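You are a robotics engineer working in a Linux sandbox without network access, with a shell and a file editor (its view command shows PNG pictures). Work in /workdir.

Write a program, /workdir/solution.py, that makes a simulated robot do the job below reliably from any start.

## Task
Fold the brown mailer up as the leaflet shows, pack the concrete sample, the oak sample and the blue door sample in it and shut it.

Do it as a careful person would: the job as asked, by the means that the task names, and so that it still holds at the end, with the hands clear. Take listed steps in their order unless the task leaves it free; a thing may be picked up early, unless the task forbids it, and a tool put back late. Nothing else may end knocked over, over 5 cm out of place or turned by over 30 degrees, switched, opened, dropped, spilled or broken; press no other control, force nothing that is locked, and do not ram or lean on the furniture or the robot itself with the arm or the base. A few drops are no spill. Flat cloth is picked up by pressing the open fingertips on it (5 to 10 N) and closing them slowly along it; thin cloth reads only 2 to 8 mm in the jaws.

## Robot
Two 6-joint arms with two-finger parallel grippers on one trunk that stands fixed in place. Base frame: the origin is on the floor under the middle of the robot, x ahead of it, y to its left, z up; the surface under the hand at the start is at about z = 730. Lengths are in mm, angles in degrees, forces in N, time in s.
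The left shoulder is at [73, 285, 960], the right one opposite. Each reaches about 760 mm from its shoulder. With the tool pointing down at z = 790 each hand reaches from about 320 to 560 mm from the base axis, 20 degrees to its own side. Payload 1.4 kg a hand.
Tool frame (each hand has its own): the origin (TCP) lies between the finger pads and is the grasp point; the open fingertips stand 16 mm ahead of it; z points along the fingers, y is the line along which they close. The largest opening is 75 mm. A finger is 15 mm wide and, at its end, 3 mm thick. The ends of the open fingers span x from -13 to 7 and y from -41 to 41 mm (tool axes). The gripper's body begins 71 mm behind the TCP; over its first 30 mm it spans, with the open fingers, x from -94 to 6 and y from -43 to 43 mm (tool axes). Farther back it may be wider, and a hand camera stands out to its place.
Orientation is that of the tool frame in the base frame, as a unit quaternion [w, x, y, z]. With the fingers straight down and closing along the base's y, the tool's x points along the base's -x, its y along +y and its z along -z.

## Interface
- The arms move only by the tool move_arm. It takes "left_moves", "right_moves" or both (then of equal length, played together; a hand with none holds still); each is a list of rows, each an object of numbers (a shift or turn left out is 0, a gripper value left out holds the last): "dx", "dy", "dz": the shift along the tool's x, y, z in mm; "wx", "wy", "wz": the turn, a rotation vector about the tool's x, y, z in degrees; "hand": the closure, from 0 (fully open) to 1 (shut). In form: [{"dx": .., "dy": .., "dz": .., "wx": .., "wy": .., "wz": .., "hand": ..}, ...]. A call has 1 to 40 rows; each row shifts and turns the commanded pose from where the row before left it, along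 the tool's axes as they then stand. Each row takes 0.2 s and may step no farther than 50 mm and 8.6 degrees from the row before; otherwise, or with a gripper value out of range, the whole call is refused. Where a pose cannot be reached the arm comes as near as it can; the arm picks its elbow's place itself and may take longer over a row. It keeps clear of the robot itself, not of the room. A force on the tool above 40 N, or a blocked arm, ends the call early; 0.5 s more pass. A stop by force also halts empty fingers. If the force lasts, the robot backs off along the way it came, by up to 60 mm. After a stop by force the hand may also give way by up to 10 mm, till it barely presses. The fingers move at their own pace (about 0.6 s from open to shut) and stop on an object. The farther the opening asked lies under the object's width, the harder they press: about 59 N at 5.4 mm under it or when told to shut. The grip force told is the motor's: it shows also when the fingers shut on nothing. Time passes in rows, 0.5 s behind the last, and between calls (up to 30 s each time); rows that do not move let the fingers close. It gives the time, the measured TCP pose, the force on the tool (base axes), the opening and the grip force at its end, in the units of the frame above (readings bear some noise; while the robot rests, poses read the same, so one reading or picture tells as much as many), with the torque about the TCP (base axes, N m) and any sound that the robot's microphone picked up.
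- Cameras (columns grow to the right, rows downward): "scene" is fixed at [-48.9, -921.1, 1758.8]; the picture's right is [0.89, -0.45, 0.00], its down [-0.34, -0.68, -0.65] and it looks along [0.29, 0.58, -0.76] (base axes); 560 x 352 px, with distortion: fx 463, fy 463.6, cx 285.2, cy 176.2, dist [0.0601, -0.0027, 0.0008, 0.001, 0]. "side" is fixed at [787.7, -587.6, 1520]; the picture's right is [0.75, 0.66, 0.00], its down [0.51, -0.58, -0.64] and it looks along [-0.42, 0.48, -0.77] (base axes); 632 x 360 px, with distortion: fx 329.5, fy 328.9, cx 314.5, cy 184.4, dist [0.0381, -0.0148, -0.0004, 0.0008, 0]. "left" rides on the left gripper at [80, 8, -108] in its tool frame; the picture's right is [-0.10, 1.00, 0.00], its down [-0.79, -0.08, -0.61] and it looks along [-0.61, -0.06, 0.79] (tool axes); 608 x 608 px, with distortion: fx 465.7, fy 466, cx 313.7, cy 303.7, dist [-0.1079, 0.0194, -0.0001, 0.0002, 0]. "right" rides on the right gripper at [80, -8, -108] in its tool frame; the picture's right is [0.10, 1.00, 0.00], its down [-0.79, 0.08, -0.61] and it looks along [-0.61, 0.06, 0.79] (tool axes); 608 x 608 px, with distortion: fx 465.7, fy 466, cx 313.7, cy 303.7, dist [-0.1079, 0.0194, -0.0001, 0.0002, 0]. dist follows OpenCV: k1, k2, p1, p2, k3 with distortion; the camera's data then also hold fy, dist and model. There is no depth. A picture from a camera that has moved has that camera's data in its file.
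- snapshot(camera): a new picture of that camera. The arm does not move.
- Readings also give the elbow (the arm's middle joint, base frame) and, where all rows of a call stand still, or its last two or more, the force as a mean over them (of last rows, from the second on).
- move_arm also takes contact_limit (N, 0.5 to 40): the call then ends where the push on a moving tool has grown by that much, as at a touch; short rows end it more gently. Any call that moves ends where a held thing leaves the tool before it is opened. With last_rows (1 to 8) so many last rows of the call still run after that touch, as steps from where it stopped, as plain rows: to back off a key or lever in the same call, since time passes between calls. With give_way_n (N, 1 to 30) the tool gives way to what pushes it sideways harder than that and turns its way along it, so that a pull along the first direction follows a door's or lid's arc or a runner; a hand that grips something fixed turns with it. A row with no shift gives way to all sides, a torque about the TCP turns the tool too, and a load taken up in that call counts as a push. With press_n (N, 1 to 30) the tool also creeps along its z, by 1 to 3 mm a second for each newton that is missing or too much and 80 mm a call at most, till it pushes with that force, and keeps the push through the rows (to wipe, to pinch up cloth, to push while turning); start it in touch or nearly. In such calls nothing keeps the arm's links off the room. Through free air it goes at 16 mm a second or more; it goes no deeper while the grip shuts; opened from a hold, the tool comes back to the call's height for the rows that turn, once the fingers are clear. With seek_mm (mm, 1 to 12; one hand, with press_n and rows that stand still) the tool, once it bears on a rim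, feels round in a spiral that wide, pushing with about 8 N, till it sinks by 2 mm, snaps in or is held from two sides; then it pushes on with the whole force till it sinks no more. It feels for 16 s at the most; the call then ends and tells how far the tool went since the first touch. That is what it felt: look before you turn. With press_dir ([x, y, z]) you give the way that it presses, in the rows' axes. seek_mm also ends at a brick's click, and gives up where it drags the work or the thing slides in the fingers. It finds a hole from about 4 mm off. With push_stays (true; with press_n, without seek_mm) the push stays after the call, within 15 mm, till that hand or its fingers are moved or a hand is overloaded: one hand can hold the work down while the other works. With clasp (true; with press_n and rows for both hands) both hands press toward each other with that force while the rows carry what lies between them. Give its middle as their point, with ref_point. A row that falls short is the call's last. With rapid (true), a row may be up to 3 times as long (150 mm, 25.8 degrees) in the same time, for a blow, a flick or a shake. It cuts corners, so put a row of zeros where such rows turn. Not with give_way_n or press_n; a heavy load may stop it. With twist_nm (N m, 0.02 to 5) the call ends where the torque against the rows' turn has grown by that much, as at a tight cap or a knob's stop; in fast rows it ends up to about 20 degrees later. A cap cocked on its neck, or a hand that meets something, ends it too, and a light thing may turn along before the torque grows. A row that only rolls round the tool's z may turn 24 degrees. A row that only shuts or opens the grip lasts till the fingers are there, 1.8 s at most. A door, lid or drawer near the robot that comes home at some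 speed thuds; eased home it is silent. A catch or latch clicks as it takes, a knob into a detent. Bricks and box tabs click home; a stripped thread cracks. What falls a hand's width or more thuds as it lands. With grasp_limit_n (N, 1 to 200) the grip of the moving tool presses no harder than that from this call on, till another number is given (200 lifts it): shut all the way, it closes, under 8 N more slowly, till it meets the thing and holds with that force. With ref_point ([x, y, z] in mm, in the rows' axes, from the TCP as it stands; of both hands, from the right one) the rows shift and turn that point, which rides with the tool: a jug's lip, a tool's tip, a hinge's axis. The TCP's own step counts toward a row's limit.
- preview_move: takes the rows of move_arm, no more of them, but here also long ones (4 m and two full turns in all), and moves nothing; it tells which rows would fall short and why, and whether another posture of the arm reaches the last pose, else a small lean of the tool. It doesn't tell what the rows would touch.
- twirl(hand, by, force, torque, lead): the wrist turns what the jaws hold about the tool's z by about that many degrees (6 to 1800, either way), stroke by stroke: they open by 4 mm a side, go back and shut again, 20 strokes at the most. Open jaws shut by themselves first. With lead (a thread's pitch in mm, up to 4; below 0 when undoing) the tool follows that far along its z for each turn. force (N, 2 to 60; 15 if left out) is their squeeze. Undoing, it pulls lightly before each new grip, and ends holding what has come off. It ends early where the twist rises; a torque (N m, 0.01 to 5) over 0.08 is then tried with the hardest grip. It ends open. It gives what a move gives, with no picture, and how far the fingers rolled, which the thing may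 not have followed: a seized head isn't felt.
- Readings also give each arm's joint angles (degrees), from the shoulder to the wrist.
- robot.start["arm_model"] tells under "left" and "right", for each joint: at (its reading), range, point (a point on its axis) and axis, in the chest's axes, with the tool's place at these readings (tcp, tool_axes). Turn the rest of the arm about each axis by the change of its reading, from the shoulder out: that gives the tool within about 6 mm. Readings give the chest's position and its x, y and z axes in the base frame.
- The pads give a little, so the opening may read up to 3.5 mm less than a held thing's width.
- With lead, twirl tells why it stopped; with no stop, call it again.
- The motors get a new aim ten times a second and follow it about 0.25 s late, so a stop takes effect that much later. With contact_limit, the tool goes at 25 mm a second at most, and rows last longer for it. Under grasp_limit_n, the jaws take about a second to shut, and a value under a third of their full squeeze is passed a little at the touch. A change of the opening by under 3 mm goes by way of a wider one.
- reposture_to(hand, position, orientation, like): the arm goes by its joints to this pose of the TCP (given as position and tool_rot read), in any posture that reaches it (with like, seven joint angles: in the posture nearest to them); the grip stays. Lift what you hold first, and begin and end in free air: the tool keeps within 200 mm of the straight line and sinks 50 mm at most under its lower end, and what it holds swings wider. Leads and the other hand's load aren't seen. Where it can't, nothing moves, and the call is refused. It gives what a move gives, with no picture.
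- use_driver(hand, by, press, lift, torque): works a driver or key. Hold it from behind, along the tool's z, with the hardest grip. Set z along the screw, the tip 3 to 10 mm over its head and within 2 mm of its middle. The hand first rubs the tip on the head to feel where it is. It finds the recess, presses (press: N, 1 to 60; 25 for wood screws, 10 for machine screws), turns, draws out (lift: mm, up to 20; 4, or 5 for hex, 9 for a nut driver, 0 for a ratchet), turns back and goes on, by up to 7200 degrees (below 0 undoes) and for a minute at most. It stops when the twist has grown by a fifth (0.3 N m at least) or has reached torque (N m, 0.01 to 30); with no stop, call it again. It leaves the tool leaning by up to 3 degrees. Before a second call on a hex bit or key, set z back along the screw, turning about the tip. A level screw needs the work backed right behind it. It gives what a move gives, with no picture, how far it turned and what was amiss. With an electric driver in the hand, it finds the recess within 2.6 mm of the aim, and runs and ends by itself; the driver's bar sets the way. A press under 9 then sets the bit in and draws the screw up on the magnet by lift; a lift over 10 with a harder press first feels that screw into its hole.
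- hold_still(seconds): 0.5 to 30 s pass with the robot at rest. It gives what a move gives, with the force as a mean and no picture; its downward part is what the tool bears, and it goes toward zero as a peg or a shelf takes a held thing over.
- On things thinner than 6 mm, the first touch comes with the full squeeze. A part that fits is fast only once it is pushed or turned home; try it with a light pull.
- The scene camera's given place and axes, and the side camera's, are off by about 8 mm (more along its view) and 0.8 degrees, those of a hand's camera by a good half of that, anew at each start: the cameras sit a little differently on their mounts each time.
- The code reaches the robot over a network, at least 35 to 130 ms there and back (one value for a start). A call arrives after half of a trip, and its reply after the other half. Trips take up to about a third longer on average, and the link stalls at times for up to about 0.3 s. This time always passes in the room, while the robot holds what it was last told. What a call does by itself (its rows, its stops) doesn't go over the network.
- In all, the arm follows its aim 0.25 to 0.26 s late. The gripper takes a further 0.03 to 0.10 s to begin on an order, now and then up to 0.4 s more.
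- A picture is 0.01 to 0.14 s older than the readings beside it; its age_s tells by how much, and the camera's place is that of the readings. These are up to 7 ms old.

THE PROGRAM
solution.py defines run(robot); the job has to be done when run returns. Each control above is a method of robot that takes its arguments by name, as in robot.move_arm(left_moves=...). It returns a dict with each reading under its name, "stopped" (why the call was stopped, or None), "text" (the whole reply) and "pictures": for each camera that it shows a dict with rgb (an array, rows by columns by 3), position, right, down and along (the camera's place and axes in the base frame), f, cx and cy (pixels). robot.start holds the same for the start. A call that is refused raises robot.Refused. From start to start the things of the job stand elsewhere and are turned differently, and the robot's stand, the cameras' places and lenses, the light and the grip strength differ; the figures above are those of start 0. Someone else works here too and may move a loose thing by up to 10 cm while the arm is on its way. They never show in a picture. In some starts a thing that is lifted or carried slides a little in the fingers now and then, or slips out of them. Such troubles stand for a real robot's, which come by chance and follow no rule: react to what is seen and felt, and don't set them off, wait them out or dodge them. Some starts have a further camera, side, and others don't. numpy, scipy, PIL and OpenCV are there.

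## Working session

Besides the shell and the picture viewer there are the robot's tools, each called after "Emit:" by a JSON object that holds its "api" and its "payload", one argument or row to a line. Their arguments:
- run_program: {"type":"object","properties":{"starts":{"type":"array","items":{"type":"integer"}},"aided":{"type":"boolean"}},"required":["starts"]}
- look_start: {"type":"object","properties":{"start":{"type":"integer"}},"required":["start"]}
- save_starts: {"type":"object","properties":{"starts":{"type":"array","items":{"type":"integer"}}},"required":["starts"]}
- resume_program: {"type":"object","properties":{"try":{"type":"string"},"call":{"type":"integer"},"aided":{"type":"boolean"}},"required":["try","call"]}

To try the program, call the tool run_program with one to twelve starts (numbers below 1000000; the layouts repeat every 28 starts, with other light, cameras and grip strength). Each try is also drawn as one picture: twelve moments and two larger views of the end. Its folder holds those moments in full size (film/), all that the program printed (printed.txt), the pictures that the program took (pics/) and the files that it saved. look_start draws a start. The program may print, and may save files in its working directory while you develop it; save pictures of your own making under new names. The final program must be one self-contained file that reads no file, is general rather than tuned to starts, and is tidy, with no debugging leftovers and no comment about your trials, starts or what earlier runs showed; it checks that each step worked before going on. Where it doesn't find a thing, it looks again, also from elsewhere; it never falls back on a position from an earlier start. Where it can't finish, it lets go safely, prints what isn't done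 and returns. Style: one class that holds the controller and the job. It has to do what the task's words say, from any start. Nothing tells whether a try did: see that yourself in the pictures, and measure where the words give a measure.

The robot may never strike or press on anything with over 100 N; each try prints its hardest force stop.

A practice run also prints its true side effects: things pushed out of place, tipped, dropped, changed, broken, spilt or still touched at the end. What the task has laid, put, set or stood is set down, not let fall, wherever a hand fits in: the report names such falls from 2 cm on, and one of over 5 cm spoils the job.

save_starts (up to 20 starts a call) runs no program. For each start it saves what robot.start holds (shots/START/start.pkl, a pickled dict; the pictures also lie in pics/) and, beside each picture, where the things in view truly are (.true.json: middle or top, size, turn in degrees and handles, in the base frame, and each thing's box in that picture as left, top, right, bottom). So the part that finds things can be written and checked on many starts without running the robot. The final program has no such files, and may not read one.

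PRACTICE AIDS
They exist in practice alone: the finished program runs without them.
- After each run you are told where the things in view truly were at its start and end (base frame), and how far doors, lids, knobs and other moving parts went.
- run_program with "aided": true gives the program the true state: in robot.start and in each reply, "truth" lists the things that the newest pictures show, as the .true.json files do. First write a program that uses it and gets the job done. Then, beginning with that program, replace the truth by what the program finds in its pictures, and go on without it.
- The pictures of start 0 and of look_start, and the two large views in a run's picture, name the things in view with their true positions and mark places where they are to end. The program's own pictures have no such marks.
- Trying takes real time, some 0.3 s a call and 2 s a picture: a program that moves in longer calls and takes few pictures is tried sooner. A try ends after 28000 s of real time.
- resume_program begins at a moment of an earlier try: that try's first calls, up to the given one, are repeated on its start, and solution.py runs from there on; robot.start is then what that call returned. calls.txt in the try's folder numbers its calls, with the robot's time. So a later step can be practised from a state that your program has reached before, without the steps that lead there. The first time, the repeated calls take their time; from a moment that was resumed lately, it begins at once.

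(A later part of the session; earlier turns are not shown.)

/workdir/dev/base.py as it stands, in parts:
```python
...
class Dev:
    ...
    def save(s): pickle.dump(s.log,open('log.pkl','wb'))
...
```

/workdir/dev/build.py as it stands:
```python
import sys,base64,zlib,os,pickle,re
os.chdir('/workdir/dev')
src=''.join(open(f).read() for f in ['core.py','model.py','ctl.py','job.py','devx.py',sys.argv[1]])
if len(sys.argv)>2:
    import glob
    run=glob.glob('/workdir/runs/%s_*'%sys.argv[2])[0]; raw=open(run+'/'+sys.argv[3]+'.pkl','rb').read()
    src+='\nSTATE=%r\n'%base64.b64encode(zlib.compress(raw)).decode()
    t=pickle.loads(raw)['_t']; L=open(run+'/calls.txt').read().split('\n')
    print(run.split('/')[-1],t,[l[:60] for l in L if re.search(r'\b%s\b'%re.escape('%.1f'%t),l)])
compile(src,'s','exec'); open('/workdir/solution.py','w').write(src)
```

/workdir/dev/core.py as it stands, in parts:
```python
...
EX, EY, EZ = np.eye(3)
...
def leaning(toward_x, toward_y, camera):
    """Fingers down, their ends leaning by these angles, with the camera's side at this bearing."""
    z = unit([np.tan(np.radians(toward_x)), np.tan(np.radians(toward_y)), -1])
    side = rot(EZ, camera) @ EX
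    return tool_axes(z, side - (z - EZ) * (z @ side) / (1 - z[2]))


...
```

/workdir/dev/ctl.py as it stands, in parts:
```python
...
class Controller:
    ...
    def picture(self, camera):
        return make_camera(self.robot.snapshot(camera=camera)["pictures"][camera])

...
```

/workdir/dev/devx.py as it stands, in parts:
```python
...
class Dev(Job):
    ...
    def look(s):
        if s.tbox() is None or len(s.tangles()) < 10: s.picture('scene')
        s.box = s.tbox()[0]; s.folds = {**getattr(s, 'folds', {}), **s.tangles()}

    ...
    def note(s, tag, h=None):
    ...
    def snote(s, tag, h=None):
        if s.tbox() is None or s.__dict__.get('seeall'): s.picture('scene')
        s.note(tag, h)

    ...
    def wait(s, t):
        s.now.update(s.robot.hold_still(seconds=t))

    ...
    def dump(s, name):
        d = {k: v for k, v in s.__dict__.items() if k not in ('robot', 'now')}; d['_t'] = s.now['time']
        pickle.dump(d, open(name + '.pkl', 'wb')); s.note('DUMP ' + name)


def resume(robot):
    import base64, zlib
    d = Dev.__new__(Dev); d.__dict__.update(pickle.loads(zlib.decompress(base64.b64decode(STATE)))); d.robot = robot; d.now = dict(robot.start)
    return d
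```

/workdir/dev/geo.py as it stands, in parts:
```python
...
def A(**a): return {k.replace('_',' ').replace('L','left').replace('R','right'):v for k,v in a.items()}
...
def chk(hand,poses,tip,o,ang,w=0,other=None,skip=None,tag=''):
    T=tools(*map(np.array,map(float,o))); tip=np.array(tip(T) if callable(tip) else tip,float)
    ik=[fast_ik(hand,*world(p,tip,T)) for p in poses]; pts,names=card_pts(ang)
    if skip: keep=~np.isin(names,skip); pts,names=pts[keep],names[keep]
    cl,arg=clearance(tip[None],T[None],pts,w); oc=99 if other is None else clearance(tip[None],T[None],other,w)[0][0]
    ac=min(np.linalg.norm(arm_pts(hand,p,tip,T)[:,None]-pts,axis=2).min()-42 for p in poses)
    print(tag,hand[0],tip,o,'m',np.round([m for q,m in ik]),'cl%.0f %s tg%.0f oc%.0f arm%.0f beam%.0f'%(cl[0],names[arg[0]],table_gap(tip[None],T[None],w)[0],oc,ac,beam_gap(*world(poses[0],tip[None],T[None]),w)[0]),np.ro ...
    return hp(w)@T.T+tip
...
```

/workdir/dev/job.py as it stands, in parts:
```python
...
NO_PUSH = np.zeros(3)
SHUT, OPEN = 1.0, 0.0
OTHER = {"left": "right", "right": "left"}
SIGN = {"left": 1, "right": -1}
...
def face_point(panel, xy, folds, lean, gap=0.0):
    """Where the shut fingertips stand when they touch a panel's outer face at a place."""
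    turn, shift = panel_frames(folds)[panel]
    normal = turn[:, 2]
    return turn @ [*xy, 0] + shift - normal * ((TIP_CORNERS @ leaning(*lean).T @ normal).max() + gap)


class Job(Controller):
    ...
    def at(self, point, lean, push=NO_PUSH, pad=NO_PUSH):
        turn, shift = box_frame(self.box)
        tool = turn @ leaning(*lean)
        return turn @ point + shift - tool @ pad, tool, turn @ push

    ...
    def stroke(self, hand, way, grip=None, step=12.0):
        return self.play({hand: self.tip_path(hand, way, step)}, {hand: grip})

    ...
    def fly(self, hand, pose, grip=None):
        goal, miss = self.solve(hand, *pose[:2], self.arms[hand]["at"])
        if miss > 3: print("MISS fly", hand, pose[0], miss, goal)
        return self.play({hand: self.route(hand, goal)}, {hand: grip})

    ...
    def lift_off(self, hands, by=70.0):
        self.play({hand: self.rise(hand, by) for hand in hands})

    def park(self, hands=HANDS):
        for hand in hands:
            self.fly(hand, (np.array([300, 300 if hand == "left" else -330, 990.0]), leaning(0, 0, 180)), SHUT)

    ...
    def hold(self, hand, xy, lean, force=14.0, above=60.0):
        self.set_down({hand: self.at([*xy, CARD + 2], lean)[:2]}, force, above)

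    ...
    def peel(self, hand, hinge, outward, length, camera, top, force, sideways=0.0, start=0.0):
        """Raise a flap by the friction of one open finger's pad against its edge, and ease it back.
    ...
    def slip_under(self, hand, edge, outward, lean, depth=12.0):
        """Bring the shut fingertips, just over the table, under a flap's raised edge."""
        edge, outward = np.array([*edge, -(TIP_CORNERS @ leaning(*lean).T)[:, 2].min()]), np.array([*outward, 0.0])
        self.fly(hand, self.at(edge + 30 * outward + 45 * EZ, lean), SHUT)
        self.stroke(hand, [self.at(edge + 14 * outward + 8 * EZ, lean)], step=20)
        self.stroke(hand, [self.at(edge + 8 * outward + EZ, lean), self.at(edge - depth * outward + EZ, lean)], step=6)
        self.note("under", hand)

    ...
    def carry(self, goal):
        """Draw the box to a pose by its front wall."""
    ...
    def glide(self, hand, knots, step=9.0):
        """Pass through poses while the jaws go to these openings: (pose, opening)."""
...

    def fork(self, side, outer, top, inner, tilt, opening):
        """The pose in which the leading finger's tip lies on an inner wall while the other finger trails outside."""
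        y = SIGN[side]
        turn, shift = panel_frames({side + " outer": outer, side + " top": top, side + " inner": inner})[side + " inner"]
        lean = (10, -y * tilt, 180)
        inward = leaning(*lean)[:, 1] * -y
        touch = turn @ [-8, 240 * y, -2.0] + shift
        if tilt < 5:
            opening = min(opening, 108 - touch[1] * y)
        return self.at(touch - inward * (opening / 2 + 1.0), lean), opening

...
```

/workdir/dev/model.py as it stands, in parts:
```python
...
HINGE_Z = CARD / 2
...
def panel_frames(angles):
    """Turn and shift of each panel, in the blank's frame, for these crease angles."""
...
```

```bash
cd /workdir/dev; cat > c.py <<'EOF'
from geo import *
B=A(back=68,lid=9,tuck=17,front=85,L_front_ear=90,R_front_ear=92,L_back_ear=90,R_back_ear=92)
P=[(405,-90,0),(435,-90,0),(420,-90,-8),(420,-90,8)]
for e,s,off in ((38,32,42),(42,32,45),(38,40,45)):
  for b,w in ((60,40),(75,40),(91.5,0)):
    ang={**B,'back':b}; R,t=panel_frames(ang)['left back ear']
    c=chk('left',P,R@[61.5+s,100+e,1.5]+t,(b-off,0,180),ang,w=w,skip=['left back ear','left front ear'])
B['back']=90
rows=[(50,9,21,48,0),(88,8,22,42,40),(90,14,30,30,75),(91,26,44,14,75),(91,38,60,2,75),(91,48,76,0,60),(91,58,92,0,40),(90,70,100,0,20)]
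def fork(side,o,t,i,tilt,w,hx=10,X=-8):
    y={'left':1,'right':-1}[side]; ang={side+' outer':o,side+' top':t,side+' inner':i}
    R,sh=panel_frames(ang)[side+' inner']; lean=(hx,-y*tilt,180); T=leaning(*lean); inward=T[:,1]*np.sign(T[:,1]@[0,-y,0])
    return R@[X,240*y,-2.0]+sh-inward*(w/2+1.5),lean,ang
for side in ('right','left'):
 for hx,X in ((10,-8),(25,-8),(32,0)):
  for r in rows[1:]:
    tip,lean,ang=fork(side,*r,hx=hx,X=X); w=0 if r[4]<20 else 40 if r[4]<55 else 75
    chk(side,P,tip,lean,{**B,**ang},w=w,skip=[side+' inner',side+' outer',side+' top',side+' back ear',side+' front ear'],other=c if side=='right' else None)
  print()
EOF
python c.py | cut -c1-130
```

```text
 l [ 44.6 100.   48.2] (18, 0, 180) m [48. 40. 40. 46.] cl0 lid tg75 oc99 arm73 beam138 [-38.  50.  76.  40. 101. -36.]
 l [ 33.1 100.   42.2] (33, 0, 180) m [66. 68. 71. 63.] cl0 lid tg66 oc99 arm73 beam104 [-43.  40.  99.  15. 112. -38.]
 l [ 22.7 100.   32.5] (49.5, 0, 180) m [53. 55. 61. 48.] cl1 left wing tg23 oc99 arm70 beam84 [-48.  38. 116. -12. 125. -36.]
 l [ 41.1 100.   50.2] (15, 0, 180) m [43. 34. 33. 42.] cl-1 lid tg77 oc99 arm67 beam141 [-37.  51.  72.  45.  99. -36.]
 l [ 29.2 100.   43.3] (30, 0, 180) m [68. 66. 69. 64.] cl-1 lid tg68 oc99 arm67 beam104 [-42.  41.  96.  20. 110. -38.]
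 l [ 18.7 100.   32.4] (46.5, 0, 180) m [55. 57. 62. 51.] cl-1 left wing tg31 oc99 arm67 beam80 [-48.  38. 115.  -8. 123. -37.]
 l [ 48.6 100.   55.1] (15, 0, 180) m [41. 28. 27. 40.] cl-4 lid tg82 oc99 arm61 beam149 [-37.  52.  69.  47.  99. -36.]
 l [ 35.1 100.   50. ] (30, 0, 180) m [67. 64. 67. 62.] cl-4 lid tg75 oc99 arm61 beam110 [-42.  41.  94.  21. 109. -38.]
 l [ 22.5 100.   40.5] (46.5, 0, 180) m [56. 57. 63. 51.] cl-6 left wing tg39 oc99 arm61 beam83 [-48.  37. 114.  -6. 122. -37.]
 r [ -6.9 -97.7 118.8] (10, 42, 180) m [46. 46. 48. 40.] cl-8 right wing tg124 oc120 arm79 beam119 [ -2.  26. 111.  35. 132.   2.]
 r [ -6.4 -98.7 105.1] (10, 30, 180) m [55. 52. 58. 45.] cl-15 lid tg108 oc110 arm68 beam120 [  3.  23. 112.  33. 119.   6.]
 r [ -7.2 -84.3  93.1] (10, 14, 180) m [54. 51. 56. 49.] cl-26 tuck tg111 oc86 arm16 beam119 [ 13.  23. 110.  34. 101.  14.]
 r [ -7.9 -80.1  73.1] (10, 2, 180) m [53. 50. 53. 50.] cl-26 tuck tg100 oc63 arm-22 beam110 [ 19.  27. 108.  35.  89.  19.]
 r [ -8.  -79.9  49.3] (10, 0, 180) m [57. 53. 56. 54.] cl-26 lid tg75 oc61 arm-26 beam103 [ 20.  31. 109.  31.  87.  20.]
 r [ -8.  -87.1  30.1] (10, 0, 180) m [61. 57. 60. 58.] cl-26 lid tg57 oc78 arm-23 beam101 [ 19.  33. 111.  27.  87.  19.]
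 r [ -8.  -95.   21.6] (10, 0, 180) m [63. 59. 62. 60.] cl-26 lid tg48 oc87 arm-18 beam100 [ 18.  34. 112.  25.  87.  18.]

 r [ -5.4 -98.1 119.4] (25, 42, 180) m [48. 48. 43. 45.] cl0 right wing tg124 oc118 arm95 beam96 [ -2.  16. 126.  15. 130.   7.]
 r [ -4.2 -99.2 106.3] (25, 30, 180) m [47. 55. 43. 58.] cl-12 tuck tg108 oc109 arm77 beam90 [  4.  13. 128.  12. 116.  10.]
 r [ -6.1 -84.5  93.8] (25, 14, 180) m [48. 55. 47. 56.] cl-20 tuck tg108 oc87 arm38 beam84 [ 15.  13. 127.  13.  96.  17.]
 r [ -7.7 -80.2  73.2] (25, 2, 180) m [50. 57. 52. 55.] cl-12 lid tg96 oc63 arm20 beam76 [ 22.  17. 125.  14.  82.  21.]
 r [ -8.  -79.9  49.3] (25, 0, 180) m [49. 56. 51. 54.] cl-8 lid tg71 oc60 arm21 beam75 [ 23.  21. 126.   9.  80.  21.]
 r [ -8.  -87.1  30.1] (25, 0, 180) m [47. 54. 49. 53.] cl-4 lid tg57 oc78 arm28 beam74 [ 22.  24. 128.   4.  81.  20.]
 r [ -8.  -95.   21.6] (25, 0, 180) m [46. 53. 47. 52.] cl-4 lid tg48 oc86 arm32 beam74 [ 21.  25. 129.   2.  81.  19.]

 r [  3.3 -98.5 120. ] (32, 42, 180) m [44. 50. 39. 46.] cl5 right wing tg124 oc118 arm99 beam92 [ -1.  13. 131.   5. 128.  10.]
 r [  4.6 -99.6 107.3] (32, 30, 180) m [42. 49. 39. 53.] cl-12 tuck tg108 oc108 arm80 beam87 [  5.  10. 133.   3. 114.  12.]
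 r [  2.3 -84.6  94.3] (32, 14, 180) m [42. 49. 42. 50.] cl-16 tuck tg107 oc88 arm46 beam80 [ 16.  10. 133.   3.  93.  17.]
 r [  0.3 -80.2  73.3] (32, 2, 180) m [44. 51. 46. 49.] cl-10 right wing tg94 oc64 arm33 beam75 [ 23.  15. 131.   3.  79.  21.]
 r [ -0.  -79.9  49.3] (32, 0, 180) m [43. 50. 46. 48.] cl-4 lid tg69 oc60 arm36 beam74 [ 24.  20. 132.  -1.  77.  21.]
 r [ -0.  -87.1  30.1] (32, 0, 180) m [41. 48. 43. 46.] cl-2 lid tg54 oc78 arm43 beam73 [ 23.  23. 134.  -7.  78.  20.]
 r [ -0.  -95.   21.6] (32, 0, 180) m [40. 47. 42. 46.] cl-1 right wing tg46 oc86 arm47 beam73 [ 22.  24. 135.  -9.  79.  19.]

 l [ -6.9  97.7 118.8] (10, -42, 180) m [55. 54. 51. 60.] cl-8 left wing tg122 oc99 arm79 beam120 [-25.  29. 107.  15.  57. -34.]
 l [ -6.4  98.7 105.1] (10, -30, 180) m [64. 60. 54. 69.] cl-15 lid tg106 oc99 arm68 beam119 [-29.  31. 101.  24.  69. -34.]
 l [-7.2 84.3 93.1] (10, -14, 180) m [49. 45. 44. 50.] cl-26 tuck tg108 oc99 arm16 beam118 [-37.  38.  87.  39.  85. -37.]
 l [-7.9 80.1 73.1] (10, -2, 180) m [39. 34. 35. 37.] cl-26 tuck tg97 oc99 arm-22 beam110 [-41.  46.  76.  49.  95. -41.]
 l [-8.  79.9 49.3] (10, 0, 180) m [40. 36. 37. 38.] cl-26 lid tg75 oc99 arm-26 beam103 [-42.  50.  75.  48.  97. -41.]
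 l [-8.  87.1 30.1] (10, 0, 180) m [44. 40. 41. 43.] cl-26 lid tg57 oc99 arm-24 beam101 [-41.  51.  78.  44.  97. -41.]
 l [-8.  95.  21.6] (10, 0, 180) m [47. 43. 44. 45.] cl-26 lid tg48 oc99 arm-19 beam100 [-40.  50.  81.  41.  96. -40.]

 l [ -5.4  98.1 119.4] (25, -42, 180) m [55. 62. 57. 51.] cl0 left wing tg124 oc99 arm95 beam96 [-28.  22. 120.  -2.  66. -37.]
 l [ -4.2  99.2 106.3] (25, -30, 180) m [59. 67. 70. 58.] cl-12 tuck tg106 oc99 arm77 beam91 [-33.  23. 116.   6.  79. -36.]
 l [-6.1 84.5 93.8] (25, -14, 180) m [68. 66. 66. 66.] cl-20 tuck tg106 oc99 arm38 beam84 [-41.  29. 104.  20.  96. -39.]
 l [-7.7 80.2 73.2] (25, -2, 180) m [58. 56. 59. 54.] cl-12 lid tg94 oc99 arm20 beam76 [-45.  37.  94.  30. 106. -43.]
 l [-8.  79.9 49.3] (25, 0, 180) m [60. 58. 62. 55.] cl-8 lid tg71 oc99 arm21 beam75 [-46.  40.  94.  28. 108. -43.]
 l [-8.  87.1 30.1] (25, 0, 180) m [64. 62. 66. 60.] cl-4 lid tg57 oc99 arm26 beam74 [-45.  42.  97.  24. 107. -42.]
 l [-8.  95.  21.6] (25, 0, 180) m [67. 65. 68. 63.] cl-4 lid tg48 oc99 arm29 beam74 [-45.  42.  99.  21. 107. -42.]

 l [  3.3  98.5 120. ] (32, -42, 180) m [51. 59. 61. 48.] cl5 left wing tg124 oc99 arm99 beam92 [-29.  20. 124.  -9.  71. -37.]
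 l [  4.6  99.6 107.3] (32, -30, 180) m [55. 62. 65. 54.] cl-12 tuck tg106 oc99 arm80 beam87 [-34.  21. 120.  -1.  85. -36.]
 l [ 2.3 84.6 94.3] (32, -14, 180) m [66. 73. 72. 68.] cl-16 tuck tg105 oc99 arm46 beam79 [-42.  27. 109.  12. 101. -39.]
 l [ 0.3 80.2 73.3] (32, -2, 180) m [67. 65. 69. 61.] cl-10 left wing tg92 oc99 arm33 beam75 [-47.  35. 100.  21. 111. -42.]
 l [ 0.  79.9 49.3] (32, 0, 180) m [65. 66. 70. 62.] cl-4 lid tg69 oc99 arm36 beam74 [-47.  38.  99.  19. 113. -43.]
 l [ 0.  87.1 30.1] (32, 0, 180) m [65. 66. 70. 62.] cl-2 lid tg54 oc99 arm41 beam73 [-47.  40. 102.  15. 113. -42.]
 l [ 0.  95.  21.6] (32, 0, 180) m [66. 67. 71. 62.] cl-1 left wing tg46 oc99 arm45 beam73 [-46.  40. 104.  12. 112. -41.]
```

```bash
cd /workdir/dev; cat > c.py <<'EOF'
from geo import *
B=A(back=91,lid=8,tuck=17,front=85,L_front_ear=90,R_front_ear=92,L_back_ear=90,R_back_ear=92)
P=[(415,-90,0),(440,-90,0)]
rows=[(50,9,21,48,0),(88,8,22,42,40),(90,14,30,30,75),(91,26,44,14,75),(91,38,60,2,75),(91,48,76,0,60),(91,58,92,0,40),(90,70,100,0,20)]
def fork(side,o,t,i,tilt,w,hx=10,X=-8,ph=180):
    y={'left':1,'right':-1}[side]; ang={side+' outer':o,side+' top':t,side+' inner':i}
    R,sh=panel_frames(ang)[side+' inner']; lean=(hx,-y*tilt,ph); T=leaning(*lean); inward=T[:,1]*np.sign(T[:,1]@[0,-y,0])
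    return R@[X,240*y,-2.0]+sh-inward*(w/2+1.5),lean,ang
side='right'
for (hx,X),r in zip(((22,-30),(28,-34),(34,-36),(36,-36),(36,-34),(35,-26),(34,-16),(34,-10)),rows):
  for side in ('right','left'):
    tip,lean,ang=fork(side,*r,hx=hx,X=X); w=0 if r[4]<20 else 40 if r[4]<55 else 75
    chk(side,P,tip,lean,{**B,**ang},w=w,skip=[side+' inner',side+' outer',side+' top',side+' back ear',side+' front ear'])
EOF
python c.py | cut -c1-130
```

```text
 r [ -29.8 -168.2  117.5] (22, 48, 180) m [38. 38.] cl52 right wing tg127 oc99 arm147 beam87 [-16.  24. 117.  35. 140. -14.]
 l [-29.8 168.2 117.5] (22, -48, 180) m [47. 49.] cl52 left wing tg126 oc99 arm147 beam86 [-15.  19. 128.  -1.  51. -27.]
 r [-31.1 -98.3 119.6] (28, 42, 180) m [42. 48.] cl11 right wing tg124 oc99 arm113 beam76 [ -1.  11. 133.  10. 129.   8.]
 l [-31.1  98.3 119.6] (28, -42, 180) m [49. 55.] cl11 left wing tg124 oc99 arm113 beam76 [-30.  18. 126.  -7.  69. -38.]
 r [-31.1 -99.7 107.6] (34, 30, 180) m [34. 39.] cl6 tuck tg108 oc99 arm104 beam59 [  6.   4. 141.  -1. 112.  13.]
 l [-31.1  99.7 107.6] (34, -30, 180) m [48. 54.] cl6 tuck tg106 oc99 arm104 beam59 [-37.  17. 127.  -5.  88. -38.]
 r [-33.5 -84.6  94.7] (36, 14, 180) m [32. 38.] cl20 tuck tg106 oc99 arm85 beam49 [ 19.   3. 143.  -4.  90.  19.]
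 l [-33.5  84.6  94.7] (36, -14, 180) m [58. 62.] cl20 tuck tg104 oc99 arm85 beam48 [-47.  23. 117.   6. 106. -41.]
 r [-33.6 -80.2  73.3] (36, 2, 180) m [34. 40.] cl17 front tg93 oc99 arm78 beam46 [ 26.  10. 141.  -4.  76.  22.]
 l [-33.6  80.2  73.3] (36, -2, 180) m [62. 63.] cl17 front tg90 oc99 arm78 beam46 [-51.  31. 108.  15. 116. -45.]
 r [-26.  -79.9  49.3] (35, 0, 180) m [36. 42.] cl8 front tg68 oc99 arm69 beam55 [ 27.  16. 139.  -7.  75.  22.]
 l [-26.   79.9  49.3] (35, 0, 180) m [62. 63.] cl8 front tg68 oc99 arm69 beam55 [-50.  36. 105.  15. 116. -44.]
 r [-16.  -87.1  30.1] (34, 0, 180) m [38. 43.] cl5 front tg53 oc99 arm63 beam64 [ 24.  21. 137. -10.  77.  20.]
 l [-16.   87.1  30.1] (34, 0, 180) m [63. 65.] cl5 front tg53 oc99 arm63 beam64 [-48.  39. 105.  12. 115. -43.]
 r [-10.  -95.   21.6] (34, 0, 180) m [38. 44.] cl4 front tg45 oc99 arm62 beam70 [ 22.  24. 137. -13.  78.  19.]
 l [-10.   95.   21.6] (34, 0, 180) m [64. 65.] cl4 front tg45 oc99 arm62 beam70 [-47.  40. 106.   9. 114. -41.]
```

```bash
cd /workdir/dev; cat > c.py <<'EOF'
from geo import *
B=A(back=91,lid=8,tuck=17,front=85,L_front_ear=90,R_front_ear=92,L_back_ear=90,R_back_ear=92)
P=[(415,-90,0),(440,-90,0)]
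for side,y in (('right',-1),('left',1)):
 for X,sw in ((-30,15),(-10,25),(10,30),(20,36)):
  for a in (0,25,40):
    o=np.array([0,y,0.]); rad=o*np.cos(np.radians(a))+EZ*np.sin(np.radians(a)); tilt=np.degrees(np.arcsin((7-.88*73.1*rad[2])/75))
    lean=(sw,round(-tilt*y),180); T=leaning(*lean); tip=np.array([X,179.8*y,2])+73.1*rad-T@np.array([2,37.5*np.sign(T[:,1]@o),0])
    chk(side,P,tip,lean,B,w=75,skip=[side+' inner',side+' outer',side+' top'])
EOF
python c.py | cut -c1-130
```

```text
 r [ -28.5 -215.6    5.7] (15, 5, 180) m [48. 55.] cl12 right wing tg30 oc99 arm72 beam81 [ -4.  29. 127.  10.  96.  -3.]
 r [ -26.8 -209.9   23.4] (15, -16, 180) m [51. 58.] cl-2 right wing tg36 oc99 arm43 beam83 [  9.  28. 124.  16.  72.   7.]
 r [ -26.  -202.1   32.9] (15, -27, 180) m [57. 59.] cl-4 right wing tg36 oc99 arm19 beam85 [ 15.  31. 118.  23.  61.  14.]
 r [  -8.8 -215.6    5.8] (25, 5, 180) m [42. 48.] cl5 right wing tg27 oc99 arm80 beam84 [ -4.  27. 133.  -5.  96.  -2.]
 r [  -6.1 -209.7   24.3] (25, -16, 180) m [45. 51.] cl-8 right wing tg35 oc99 arm53 beam87 [  9.  25. 130.   2.  72.   5.]
 r [  -4.9 -201.7   34. ] (25, -27, 180) m [50. 57.] cl-12 right wing tg36 oc99 arm31 beam91 [ 15.  28. 125.  10.  60.  11.]
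 r [  11.  -215.6    5.8] (30, 5, 180) m [41. 48.] cl-1 right wing tg26 oc99 arm76 beam98 [ -4.  28. 134. -11.  96.  -2.]
 r [  14.1 -209.6   24.8] (30, -16, 180) m [44. 51.] cl-18 right wing tg34 oc99 arm48 beam101 [  8.  26. 131.  -5.  72.   4.]
 r [  15.6 -201.5   34.8] (30, -27, 180) m [50. 56.] cl-20 right wing tg36 oc99 arm28 beam105 [ 15.  29. 125.   3.  59.   8.]
 r [  20.8 -215.5    5.8] (36, 5, 180) m [37. 43.] cl-1 right wing tg24 oc99 arm81 beam100 [ -4.  28. 138. -22.  96.  -2.]
 r [  24.3 -209.5   25.6] (36, -16, 180) m [40. 46.] cl-16 right wing tg34 oc99 arm54 beam105 [  8.  26. 135. -15.  72.   3.]
 r [  26.1 -201.2   35.8] (36, -27, 180) m [45. 52.] cl-20 right wing tg36 oc99 arm37 beam109 [ 15.  28. 130.  -7.  60.   6.]
 l [-28.5 215.6   5.7] (15, -5, 180) m [58. 65.] cl12 left wing tg27 oc99 arm72 beam80 [-26.  34. 117.  13.  92. -26.]
 l [-26.8 209.9  23.4] (15, 16, 180) m [52. 49.] cl-2 left wing tg38 oc99 arm43 beam84 [-35.  41. 100.  36. 111. -35.]
 l [-26.  202.1  32.9] (15, 27, 180) m [36. 34.] cl-4 left wing tg38 oc99 arm9 beam87 [-39.  49.  86.  52. 119. -41.]
 l [ -8.8 215.6   5.8] (25, -5, 180) m [52. 58.] cl5 left wing tg24 oc99 arm80 beam84 [-27.  32. 123.   0.  97. -26.]
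 l [ -6.1 209.7  24.3] (25, 16, 180) m [62. 62.] cl-8 left wing tg37 oc99 arm53 beam89 [-36.  38. 106.  24. 116. -33.]
 l [ -4.9 201.7  34. ] (25, 27, 180) m [48. 46.] cl-12 left wing tg38 oc99 arm24 beam92 [-40.  45.  93.  40. 125. -39.]
 l [ 11.  215.6   5.8] (30, -5, 180) m [51. 57.] cl-1 left wing tg23 oc99 arm76 beam97 [-27.  33. 124.  -6.  99. -25.]
 l [ 14.1 209.6  24.8] (30, 16, 180) m [59. 60.] cl-18 left wing tg37 oc99 arm48 beam102 [-35.  38. 108.  18. 119. -31.]
 l [ 15.6 201.5  34.8] (30, 27, 180) m [51. 51.] cl-20 left wing tg38 oc99 arm24 beam106 [-39.  45.  94.  34. 127. -37.]
 l [ 20.8 215.5   5.8] (36, -5, 180) m [48. 54.] cl-1 left wing tg21 oc99 arm81 beam101 [-28.  33. 127. -15. 102. -24.]
 l [ 24.3 209.5  25.6] (36, 16, 180) m [57. 58.] cl-16 left wing tg36 oc99 arm54 beam104 [-36.  37. 112.   8. 121. -29.]
 l [ 26.1 201.2  35.8] (36, 27, 180) m [48. 49.] cl-20 left wing tg38 oc99 arm35 beam108 [-40.  43.  99.  25. 130. -35.]
```

```bash
cd /workdir/dev; python - <<'EOF'
s=open('job.py').read()
a=s.index('    def fork(self')
s=s[:a]+'''    def fork(self, side, outer, top, inner, x, lean, tilt, opening):
        """The pose in which the leading finger's tip lies on an inner wall while the other finger trails outside."""
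        y = SIGN[side]
        lean = (lean, -y * tilt, 180)
        folds = {side + " outer": outer, side + " top": top, side + " inner": inner}
        touch = face_point(side + " inner", (x, 239 * y), folds, lean, gap=-1.0)
        if tilt < 5:
            opening = 108 - touch[1] * y
        return self.at(touch + leaning(*lean)[:, 1] * y * opening / 2, lean), opening

    def loosen_side(self, side):
        self.look()
        y = SIGN[side]
        self.hold(OTHER[side], (-25, -150 * y), (10, 10 * y, 180 - 20 * y), 22)
        for _ in range(4):
            self.look()
            turn, shift = panel_frames(self.folds)[side + " inner"]
            height = (turn @ [0, 252.9 * y, 0] + shift)[2]
            print("edge height", height)
            if height > 13.5:
                break
            self.peel(side, (-26, 179.8 * y), (0, y), 73.1, 180, 40, 13, -14 * y,
                      np.degrees(np.arcsin(max(height, 0) / 73.1)))
        self.lift_off([OTHER[side]])

    def grip_ear(self, side):
        """Pinch a back ear, and with it stand the back wall upright and press the box down."""
        self.look()
        ear, wall = side + " back ear", self.folds["back"]

        def pose(angle, back=0.0, push=NO_PUSH):
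            turn, shift = panel_frames({"back": angle, ear: 90})[ear]
            lean = (angle - 40, 0, 180)
            return self.at(turn @ [93.5, 138 * SIGN[side], HINGE_Z] + shift - back * leaning(*lean)[:, 2], lean, push)

        self.fly(side, pose(wall, 80), 0.3)
        self.stroke(side, [pose(wall)], step=20)
        self.stroke(side, [pose(wall)], SHUT)
        self.snote("pinched", side)
        self.stroke(side, [pose(angle) for angle in np.linspace(wall, 88, 5)] + [pose(89, push=-12 * EZ)])
        self.snote("upright", side)

    def roll_over(self, side):
        y = SIGN[side]
        self.slip_under(side, (-28, 249 * y), (0, y), (20, -48 * y, 180))
        self.opening = {side: 0}
        for rows in (((3, 8, 14, -28, 20, 48, 0), (25, 9, 18, -28, 20, 48, 0), (50, 9, 21, -28, 22, 48, 0)),
                     ((72, 8, 22, -28, 25, 46, 0), (88, 8, 22, -30, 28, 42, 40)),
                     ((90, 14, 30, -30, 34, 30, 75),), ((91, 26, 44, -30, 35, 14, 75),), ((91, 40, 58, -30, 35, 2, 75),),
                     ((91, 52, 72, -24, 35, 0, 75),), ((91, 64, 86, -16, 34, 0, 75),), ((90, 76, 94, -10, 34, 0, 75),)):
            self.glide(side, [self.fork(side, *row) for row in rows])
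            self.snote("fork %s" % (rows[-1][:3],), side)
'''
s=s.replace("opening = 108 - touch[1] * y","opening = min(opening, 108 - touch[1] * y)")
open('job.py','w').write(s)
EOF
cat > x.py <<'EOF'


def run(robot):
    d = resume(robot); d.seeall = False
    d.loosen_side('right'); d.loosen_side('left'); d.look(); d.park(); d.picture('scene'); d.wait(.5); d.dump('peeled'); d.seeall = True
    d.grip_ear('left'); d.look(); d.wait(.5); d.dump('gripped')
    d.roll_over('right'); d.wait(.5); d.dump('forked')
    d.stroke('right', [d.at([-10, -100, 24], (34, 0, 180))] * 3, SHUT); d.wait(3); d.snote('shut', 'right'); print(d.now['right_grip_width'])
    d.picture('right'); d.picture('side')
    d.stroke('right', [d.at([-10, -100, 24], (34, 0, 180))] * 3, 0.5); d.wait(1); d.snote('open', 'right')
    d.lift_off(['right'], 90); d.snote('off', 'right'); d.picture('right')
EOF
python build.py x.py 039 mid
```

```text
039_start17 532.2 ['263 532.2 s hold_still']
```

Emit:
{"api": "resume_program", "payload": {
  "try": "039_start17",
  "call": 263,
  "aided": true
}}

```text
start 17: the program ran to its end; ended at 661 s after 85 calls; force stops 0; side effects: sample mailer left front ear is still touched; sample mailer left back ear is still touched; sample mailer right inner is still touched; picture: runs/041_start17/film.png
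truly, at the start (base frame, mm): brown mailer middle [497.0, -192.0, 731.0], turned 170.0 degrees; concrete sample middle [383.0, 34.0, 738.0], turned -111.0 degrees; brown mailer inside top [496.0, -196.0, 733.0], turned 170.0 degrees; oak sample middle [540.0, 173.0, 738.0], turned -31.0 degrees; blue door sample middle [514.0, 70.0, 738.0], turned 167.0 degrees; soap pump middle [390.0, 425.0, 778.0], turned -90.0 degrees; swivel spout middle [509.0, 387.0, 842.0], turned 50.0 degrees; soap pump flange middle [320.0, 425.0, 760.0], turned -90.0 degrees; spout bush middle [300.0, 325.0, 747.0], turned -90.0 degrees; spout trim ring middle [370.0, 325.0, 736.0], turned -90.0 degrees; soap nozzle middle [461.0, 311.0, 742.0], turned 80.0 degrees; brown mailer right inner wall middle [281.0, -154.0, 731.0], turned to 0.0 degrees (shut 90.0, open 0.0); brown mailer right wall top middle [320.0, -161.0, 731.0], turned to 0.0 degrees (shut 90.0, open 0.0); brown mailer right outer wall middle [359.0, -168.0, 731.0], turned to 0.0 degrees (shut 90.0, open 0.0); brown mailer right front ear middle [388.0, -75.0, 731.0], turned to -0.0 degrees (shut 90.0, open 0.0); brown mailer right back ear middle [355.0, -265.0, 731.0], turned to 0.0 degrees (shut 90.0, open 0.0)
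truly, at the end (base frame, mm): brown mailer middle [410.0, -94.0, 734.0], turned -93.0 degrees; concrete sample middle [373.0, 195.0, 738.0], turned -100.0 degrees; oak sample middle [554.0, 219.0, 738.0], turned -45.0 degrees; blue door sample middle [462.0, 210.0, 738.0], turned 143.0 degrees; brown mailer left back ear middle [452.0, 4.0, 769.0], turned to 92.2 degrees (shut 90.0, open 0.0); brown mailer left front ear middle [376.0, 5.0, 770.0], turned to 97.4 degrees (shut 90.0, open 0.0); brown mailer left outer wall middle [417.0, 46.0, 732.0], turned to 1.7 degrees (shut 90.0, open 0.0); brown mailer right inner wall middle [404.0, -205.0, 816.0], turned to 65.1 degrees (shut 90.0, open 0.0); brown mailer right front ear middle [366.0, -192.0, 775.0], turned to 87.5 degrees (shut 90.0, open 0.0); brown mailer right wall top middle [402.0, -239.0, 800.0], turned to 38.9 degrees (shut 90.0, open 0.0); brown mailer left wall top middle [419.0, 86.0, 732.0], turned to 0.4 degrees (shut 90.0, open 0.0); brown mailer left lid wing middle [478.0, 25.0, 864.0], turned to 0.1 degrees (shut 90.0, open 0.0); brown mailer right outer wall middle [403.0, -218.0, 767.0], turned to 53.3 degrees (shut 90.0, open 0.0); brown mailer back wall middle [474.0, -96.0, 771.0], turned to 85.8 degrees (shut 90.0, open 0.0); brown mailer right back ear middle [441.0, -195.0, 774.0], turned to 89.5 degrees (shut 90.0, open 0.0); brown mailer front wall middle [344.0, -89.0, 770.0], turned to 82.3 degrees (shut 90.0, open 0.0)
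truly, parts that move: brown mailer right inner wall turns from 90 (shut) to 0 (open) degrees: 0 at the start, 0 to 111.1 on the way, 65.1 at the end; brown mailer right wall top turns from 90 (shut) to 0 (open) degrees: 0 at the start, 0 to 73.3 on the way, 38.9 at the end; brown mailer right outer wall turns from 90 (shut) to 0 (open) degrees: 0 at the start, -0.1 to 90.5 on the way, 53.3 at the end; brown mailer right front ear turns from 90 (shut) to 0 (open) degrees: -0 at the start, -0 to 96.6 on the way, 87.5 at the end; brown mailer right back ear turns from 90 (shut) to 0 (open) degrees: 0 at the start, 0 to 93.2 on the way, 89.5 at the end; brown mailer front wall turns from 90 (shut) to 0 (open) degrees: 85.5 at the start, 80.9 to 85.5 on the way, 82.3 at the end; brown mailer right lid wing turns from 90 (shut) to 0 (open) degrees: 0.2 at the start, 0.1 to 0.2 on the way, 0.1 at the end; brown mailer back wall turns from 90 (shut) to 0 (open) degrees: 68 at the start, 68 to 86.7 on the way, 85.8 at the end
=115 Lbe=108 front=0 
off t578 l(-15 232 63) e(3 1 -3) F(-0 -1 -1) Lfe=94 Lbe=97 front=82 
edge height 2.053882103782607
in t583 l(-18 218 15) e(2 2 10) F(-2 10 34)  
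arc t586 l(-9 159 17) e(8 -43 -15) F(-1 2 1) Lfe=114 Lbe=109 front=0 
off t589 l(-15 232 64) e(4 1 -2) F(-0 -0 -2) Lfe=94 Lbe=97 front=82 
edge height 1.7864463705996156
in t593 l(-17 217 15) e(2 2 10) F(-2 12 33)  
arc t596 l(-9 159 17) e(8 -43 -15) F(-1 2 1) Rfe=96 Lfe=115 Lbe=109 front=0 
off t599 l(-15 230 65) e(4 -1 -2) F(0 -1 -3) Lfe=94 Lbe=97 front=81 
edge height 1.6527269914952551
in t604 l(-18 217 14) e(2 1 9) F(-3 11 33)  
arc t607 l(-9 160 17) e(8 -43 -15) F(-2 4 2) Lfe=114 Lbe=109 front=0 
off t610 l(-13 233 64) e(5 2 -2) F(0 0 -1) Lfe=94 Lbe=97 front=81 
route left 0 0
DUMP peeled t619 Rfe=96 Ri=11 
route left 0 0
pinched t626 l(41 99 44) e(3 -1 -2) F(-0 0 0) Rfe=0 Ri=0 Lbe=90 Lfe=94 back=68 lid=9 front=81 Rbe=93 tuck=17 
upright t628 l(26 95 32) e(2 -5 -2) F(0 1 23) box(-2 -3 -2) tilt1 Lbe=91 Lfe=96 back=87 tuck=0 Rfe=96 
DUMP gripped t629 box(-1 -1 0) tilt1 Lbe=92 Lfe=96 Lo=2 back=86 front=81 lid=9 Rbe=93 Rfe=96 
under t634 r(-29 -241 5) e(-1 -4 0) F(-1 -2 -0) box(-2 -1 -1) tilt1 Lfe=97 front=82 lid=0 Rbe=0 Rfe=0 Ri=12 
fork (50, 9, 21) t639 r(-28 -173 117) e(0 -7 -1) F(1 -1 0) box(-3 -1 -1) tilt2 Lbe=93 Ri=21 Lfe=98 front=0 Rt=8 Ro=44 Rfe=96 
fork (88, 8, 22) t641 r(-27 -101 121) e(0 -4 2) F(1 -1 2) box(-3 -1 -1) tilt2 Ri=18 Rt=6 back=0 Ro=89 Rbe=93 
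fork (90, 14, 30) t642 r(-24 -103 111) e(1 -3 3) F(1 -0 2) box(-3 -1 -1) tilt2 Ri=28 Rt=14 Ro=90 
fork (91, 26, 44) t644 r(-27 -89 97) e(0 -5 2) F(-2 -2 2) box(-3 -1 -1) tilt2 Ri=32 Rt=40 
fork (91, 40, 58) t645 r(-27 -77 79) e(3 -2 4) F(-2 -2 1) box(-3 -1 -1) tilt2 Rt=69 Ri=30 front=82 
fork (91, 52, 72) t646 r(-21 -78 55) e(3 1 4) F(-0 -0 3) box(-3 -1 -1) tilt2 Rt=73 Ri=50 Rfe=92 Ro=89 
fork (91, 64, 86) t648 r(-13 -86 34) e(3 0 4) F(0 1 3) box(-1 -1 -1) tilt1 Lbe=92 Ri=75 Rfe=89 Rt=71 Ro=88 Lfe=97 Rbe=92 
fork (90, 76, 94) t649 r(-8 -95 26) e(2 0 4) F(1 2 3) box(-1 -0 0) tilt1 Ri=96 Ro=89 Rt=68 Lfe=96 Rbe=90 Lo=0 
DUMP forked t651 box(-1 -0 0) tilt1 Ri=97 Ro=89 Lbe=92 Rfe=89 Rt=68 Rbe=90 Lfe=96 front=82 
shut t656 r(-9 -102 26) e(1 -2 2) F(-1 3 -3) box(-1 -1 -1) tilt1 Ri=111 Ro=90 Rfe=90 Rt=69 Lfe=97 front=0 back=86 
8.8
open t659 r(-9 -102 26) e(1 -2 2) F(-0 1 0) box(-2 -1 -1) tilt1 Ro=89 Ri=103 Rfe=89 Rt=63 Rbe=0 front=82 
off t660 r(-59 -103 99) e(1 -3 1) F(2 -1 -1) box(-2 -1 -1) tilt1 Ro=53 Ri=65 Rfe=88 Rt=39 Lo=2 Rbe=90
```

```bash
cd /workdir; head -c 2600 runs/041*/printed.txt | cut -c1-170; ls runs/041*/pics | tail -8
```

```text
route left 0 1
edge height 1.5915512785311408
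in t544 r(-21 -215 5) e(-1 1 0) F(-2 -15 1) Rbe=93 back=0 lid=0 
arc t547 r(-19 -203 33) e(-2 0 0) F(-2 -10 6) Ri=27 Rt=14 
off t550 r(-18 -233 67) e(0 -3 -0) F(-0 1 -0) Ri=9 Rt=0 
edge height 12.314288371887379
in t555 r(-18 -213 9) e(0 1 1) F(1 -15 2) Ri=10 
arc t557 r(-17 -204 29) e(-0 0 -0) F(1 -12 7) Ri=30 Rt=11 
off t561 r(-17 -235 64) e(0 -3 1) F(2 -0 -2) Ri=11 Rt=0 
edge height 15.106501701218463
edge height 1.93238083594738
in t572 l(-19 216 14) e(0 1 9) F(-3 12 33)  
arc t575 l(-9 160 18) e(9 -43 -14) F(-3 2 1) Lfe=115 Lbe=108 front=0 
off t578 l(-15 232 63) e(3 1 -3) F(-0 -1 -1) Lfe=94 Lbe=97 front=82 
edge height 2.053882103782607
in t583 l(-18 218 15) e(2 2 10) F(-2 10 34)  
arc t586 l(-9 159 17) e(8 -43 -15) F(-1 2 1) Lfe=114 Lbe=109 front=0 
off t589 l(-15 232 64) e(4 1 -2) F(-0 -0 -2) Lfe=94 Lbe=97 front=82 
edge height 1.7864463705996156
in t593 l(-17 217 15) e(2 2 10) F(-2 12 33)  
arc t596 l(-9 159 17) e(8 -43 -15) F(-1 2 1) Rfe=96 Lfe=115 Lbe=109 front=0 
off t599 l(-15 230 65) e(4 -1 -2) F(0 -1 -3) Lfe=94 Lbe=97 front=81 
edge height 1.6527269914952551
in t604 l(-18 217 14) e(2 1 9) F(-3 11 33)  
arc t607 l(-9 160 17) e(8 -43 -15) F(-2 4 2) Lfe=114 Lbe=109 front=0 
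off t610 l(-13 233 64) e(5 2 -2) F(0 0 -1) Lfe=94 Lbe=97 front=81 
route left 0 0
DUMP peeled t619 Rfe=96 Ri=11 
route left 0 0
pinched t626 l(41 99 44) e(3 -1 -2) F(-0 0 0) Rfe=0 Ri=0 Lbe=90 Lfe=94 back=68 lid=9 front=81 Rbe=93 tuck=17 
upright t628 l(26 95 32) e(2 -5 -2) F(0 1 23) box(-2 -3 -2) tilt1 Lbe=91 Lfe=96 back=87 tuck=0 Rfe=96 
DUMP gripped t629 box(-1 -1 0) tilt1 Lbe=92 Lfe=96 Lo=2 back=86 front=81 lid=9 Rbe=93 Rfe=96 
under t634 r(-29 -241 5) e(-1 -4 0) F(-1 -2 -0) box(-2 -1 -1) tilt1 Lfe=97 front=82 lid=0 Rbe=0 Rfe=0 Ri=12 
fork (50, 9, 21) t639 r(-28 -173 117) e(0 -7 -1) F(1 -1 0) box(-3 -1 -1) tilt2 Lbe=93 Ri=21 Lfe=98 front=0 Rt=8 Ro=44 Rfe=96 
fork (88, 8, 22) t641 r(-27 -101 121) e(0 -4 2) F(1 -1 2) box(-3 -1 -1) tilt2 Ri=18 Rt=6 back=0 Ro=89 Rbe=93 
fork (90, 14, 30) t642 r(-24 -103 111) e(1 -3 3) F(1 -0 2) box(-3 -1 -1) tilt2 Ri=28 Rt=14 Ro=90 
fork (91, 26, 44) t644 r(-27 -89 97) e(0 -5 2) F(-2 -2 2) box(-3 -1 -1) tilt2 Ri=32 Rt=40 
fork (91, 40, 58) t645 r(-27 -77 79) e(3 -2 4) F(-2 -2 1) box(-3 -1 -1) tilt2 Rt=69 Ri=30 front=82 
fork (91, 52, 72) t646 r(-21 -78 55) e(3 1 4) F(-0 -0 3) box(-3 -1 -1) tilt2 Rt=73 Ri=50 Rfe=92 Ro=89 
fork (91, 64, 86) t648 r(-13 -86 34) e(3 0 4) F(0 1 3) box(-1 -1 -1) tilt1 Lbe=92 Ri=75 Rfe=89 Rt=71 Ro=88 Lfe=97 Rbe=92 
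fork (90, 76, 94) t649 r(-8 -95 26) e(2 0 4) F(1 2 3) b
396_side.json
396_side.png
399_scene.json
399_scene.png
401_scene.json
401_scene.png
402_right.json
402_right.png
```

```bash
cd /workdir; python - <<'EOF'
from PIL import Image
import glob
f=sorted(glob.glob('runs/041_start17/pics/*.png'))[-6:]; print(f)
a=Image.open([x for x in f if 'right' in x][0]); b=Image.open([x for x in f if 'right' in x][-1]); c=Image.open([x for x in f if 'side' in x][0])
im=Image.new('RGB',(1216,608+360)); im.paste(a,(0,0)); im.paste(b,(608,0)); im.paste(c,(0,608)); im.paste(Image.open([x for x in f if 'scene' in x][-1]),(640,608)); im.save('/tmp/m.png')
EOF
```

```text
['runs/041_start17/pics/394_scene.png', 'runs/041_start17/pics/395_right.png', 'runs/041_start17/pics/396_side.png', 'runs/041_start17/pics/399_scene.png', 'runs/041_start17/pics/401_scene.png', 'runs/041_start17/pics/402_right.png']
```

View /tmp/m.png

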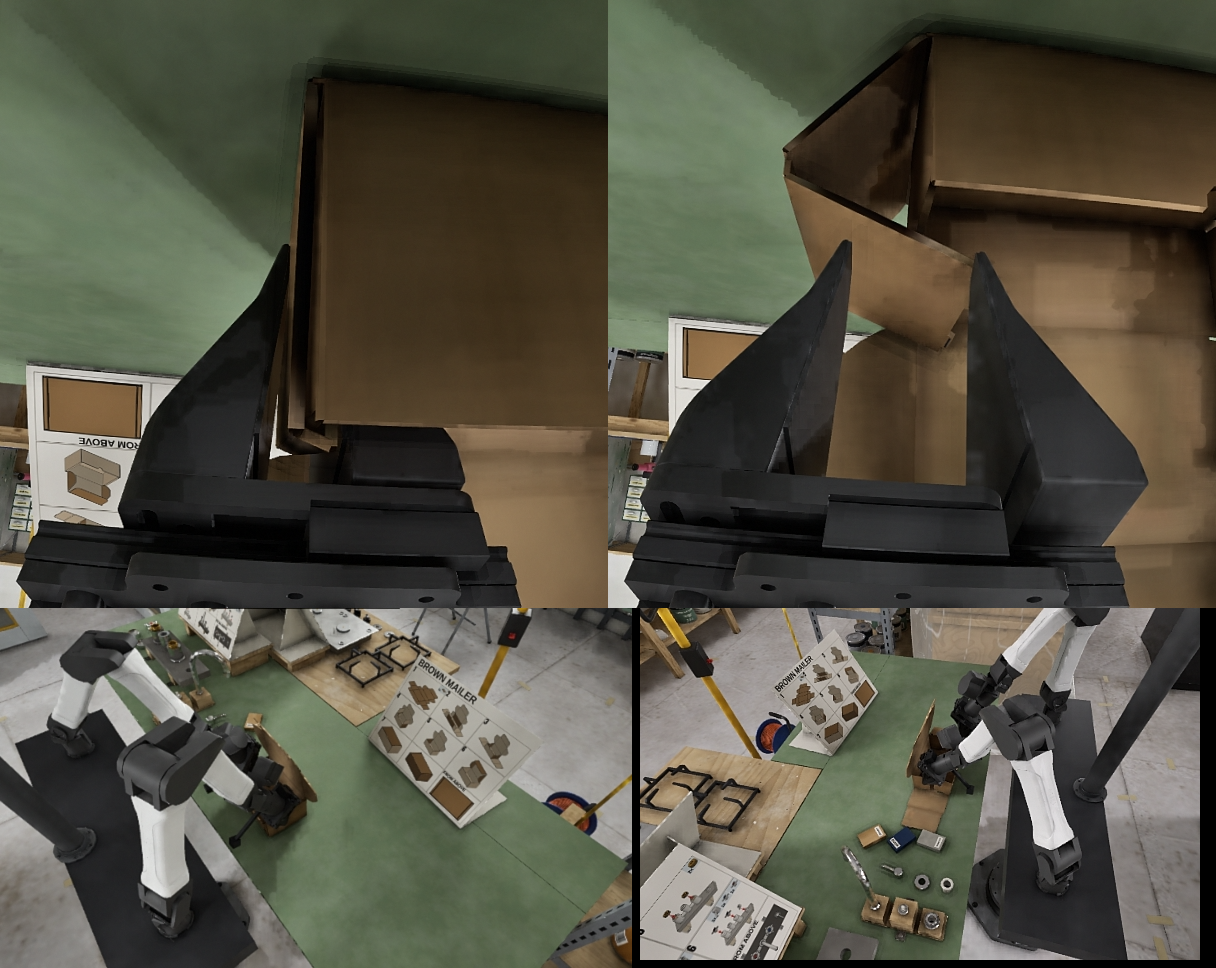

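```bash
cd /workdir/dev; python - <<'EOF'
s=open('job.py').read()
s=s.replace("lean = (angle - 40, 0, 180)","lean = (angle - 42, 0, 180)").replace("turn @ [93.5, 138 * SIGN[side], HINGE_Z]","turn @ [101, 133 * SIGN[side], HINGE_Z]")
s=s.replace("np.linspace(wall, 88, 5)] + [pose(89, push=-12 * EZ)]","np.linspace(wall, 90, 5)] + [pose(91, push=-8 * EZ)]")
s=s.replace("((91, 40, 58, -30, 35, 2, 75),),","((91, 55, 43, -30, 35, 2, 75),),").replace("(91, 52, 72, -24","(91, 78, 46, -24").replace("(91, 64, 86, -16","(91, 85, 65, -16").replace("(90, 76, 94, -10","(90, 85, 85, -10")
open('job.py','w').write(s)
EOF
cat > x.py <<'EOF'


def run(robot):
    d = resume(robot); d.seeall = False
    d.carry(np.array([430, -130, 0.])); d.picture('scene')
    d.loosen_side('right'); d.loosen_side('left'); d.look(); d.park(); d.picture('scene'); d.wait(.5); d.dump('peeled'); d.seeall = True
    d.grip_ear('left'); d.look(); d.wait(.5); d.dump('gripped')
    d.roll_over('right'); d.wait(.5); d.dump('forked')
    d.stroke('right', [d.at([-10, -100, 24], (34, 0, 180))] * 3, SHUT); d.note('sh', 'right'); print(d.now['text']); d.wait(3); d.snote('shut', 'right'); print(d.now['right_grip_width'])
    d.stroke('right', [d.at([-10, -100, 24], (34, 0, 180))] * 3, 0.5); d.wait(1); d.snote('open', 'right')
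    d.lift_off(['right'], 90); d.snote('off', 'right'); d.picture('right')
EOF
python build.py x.py 039 mid
```

```text
039_start17 532.2 ['263 532.2 s hold_still']
```

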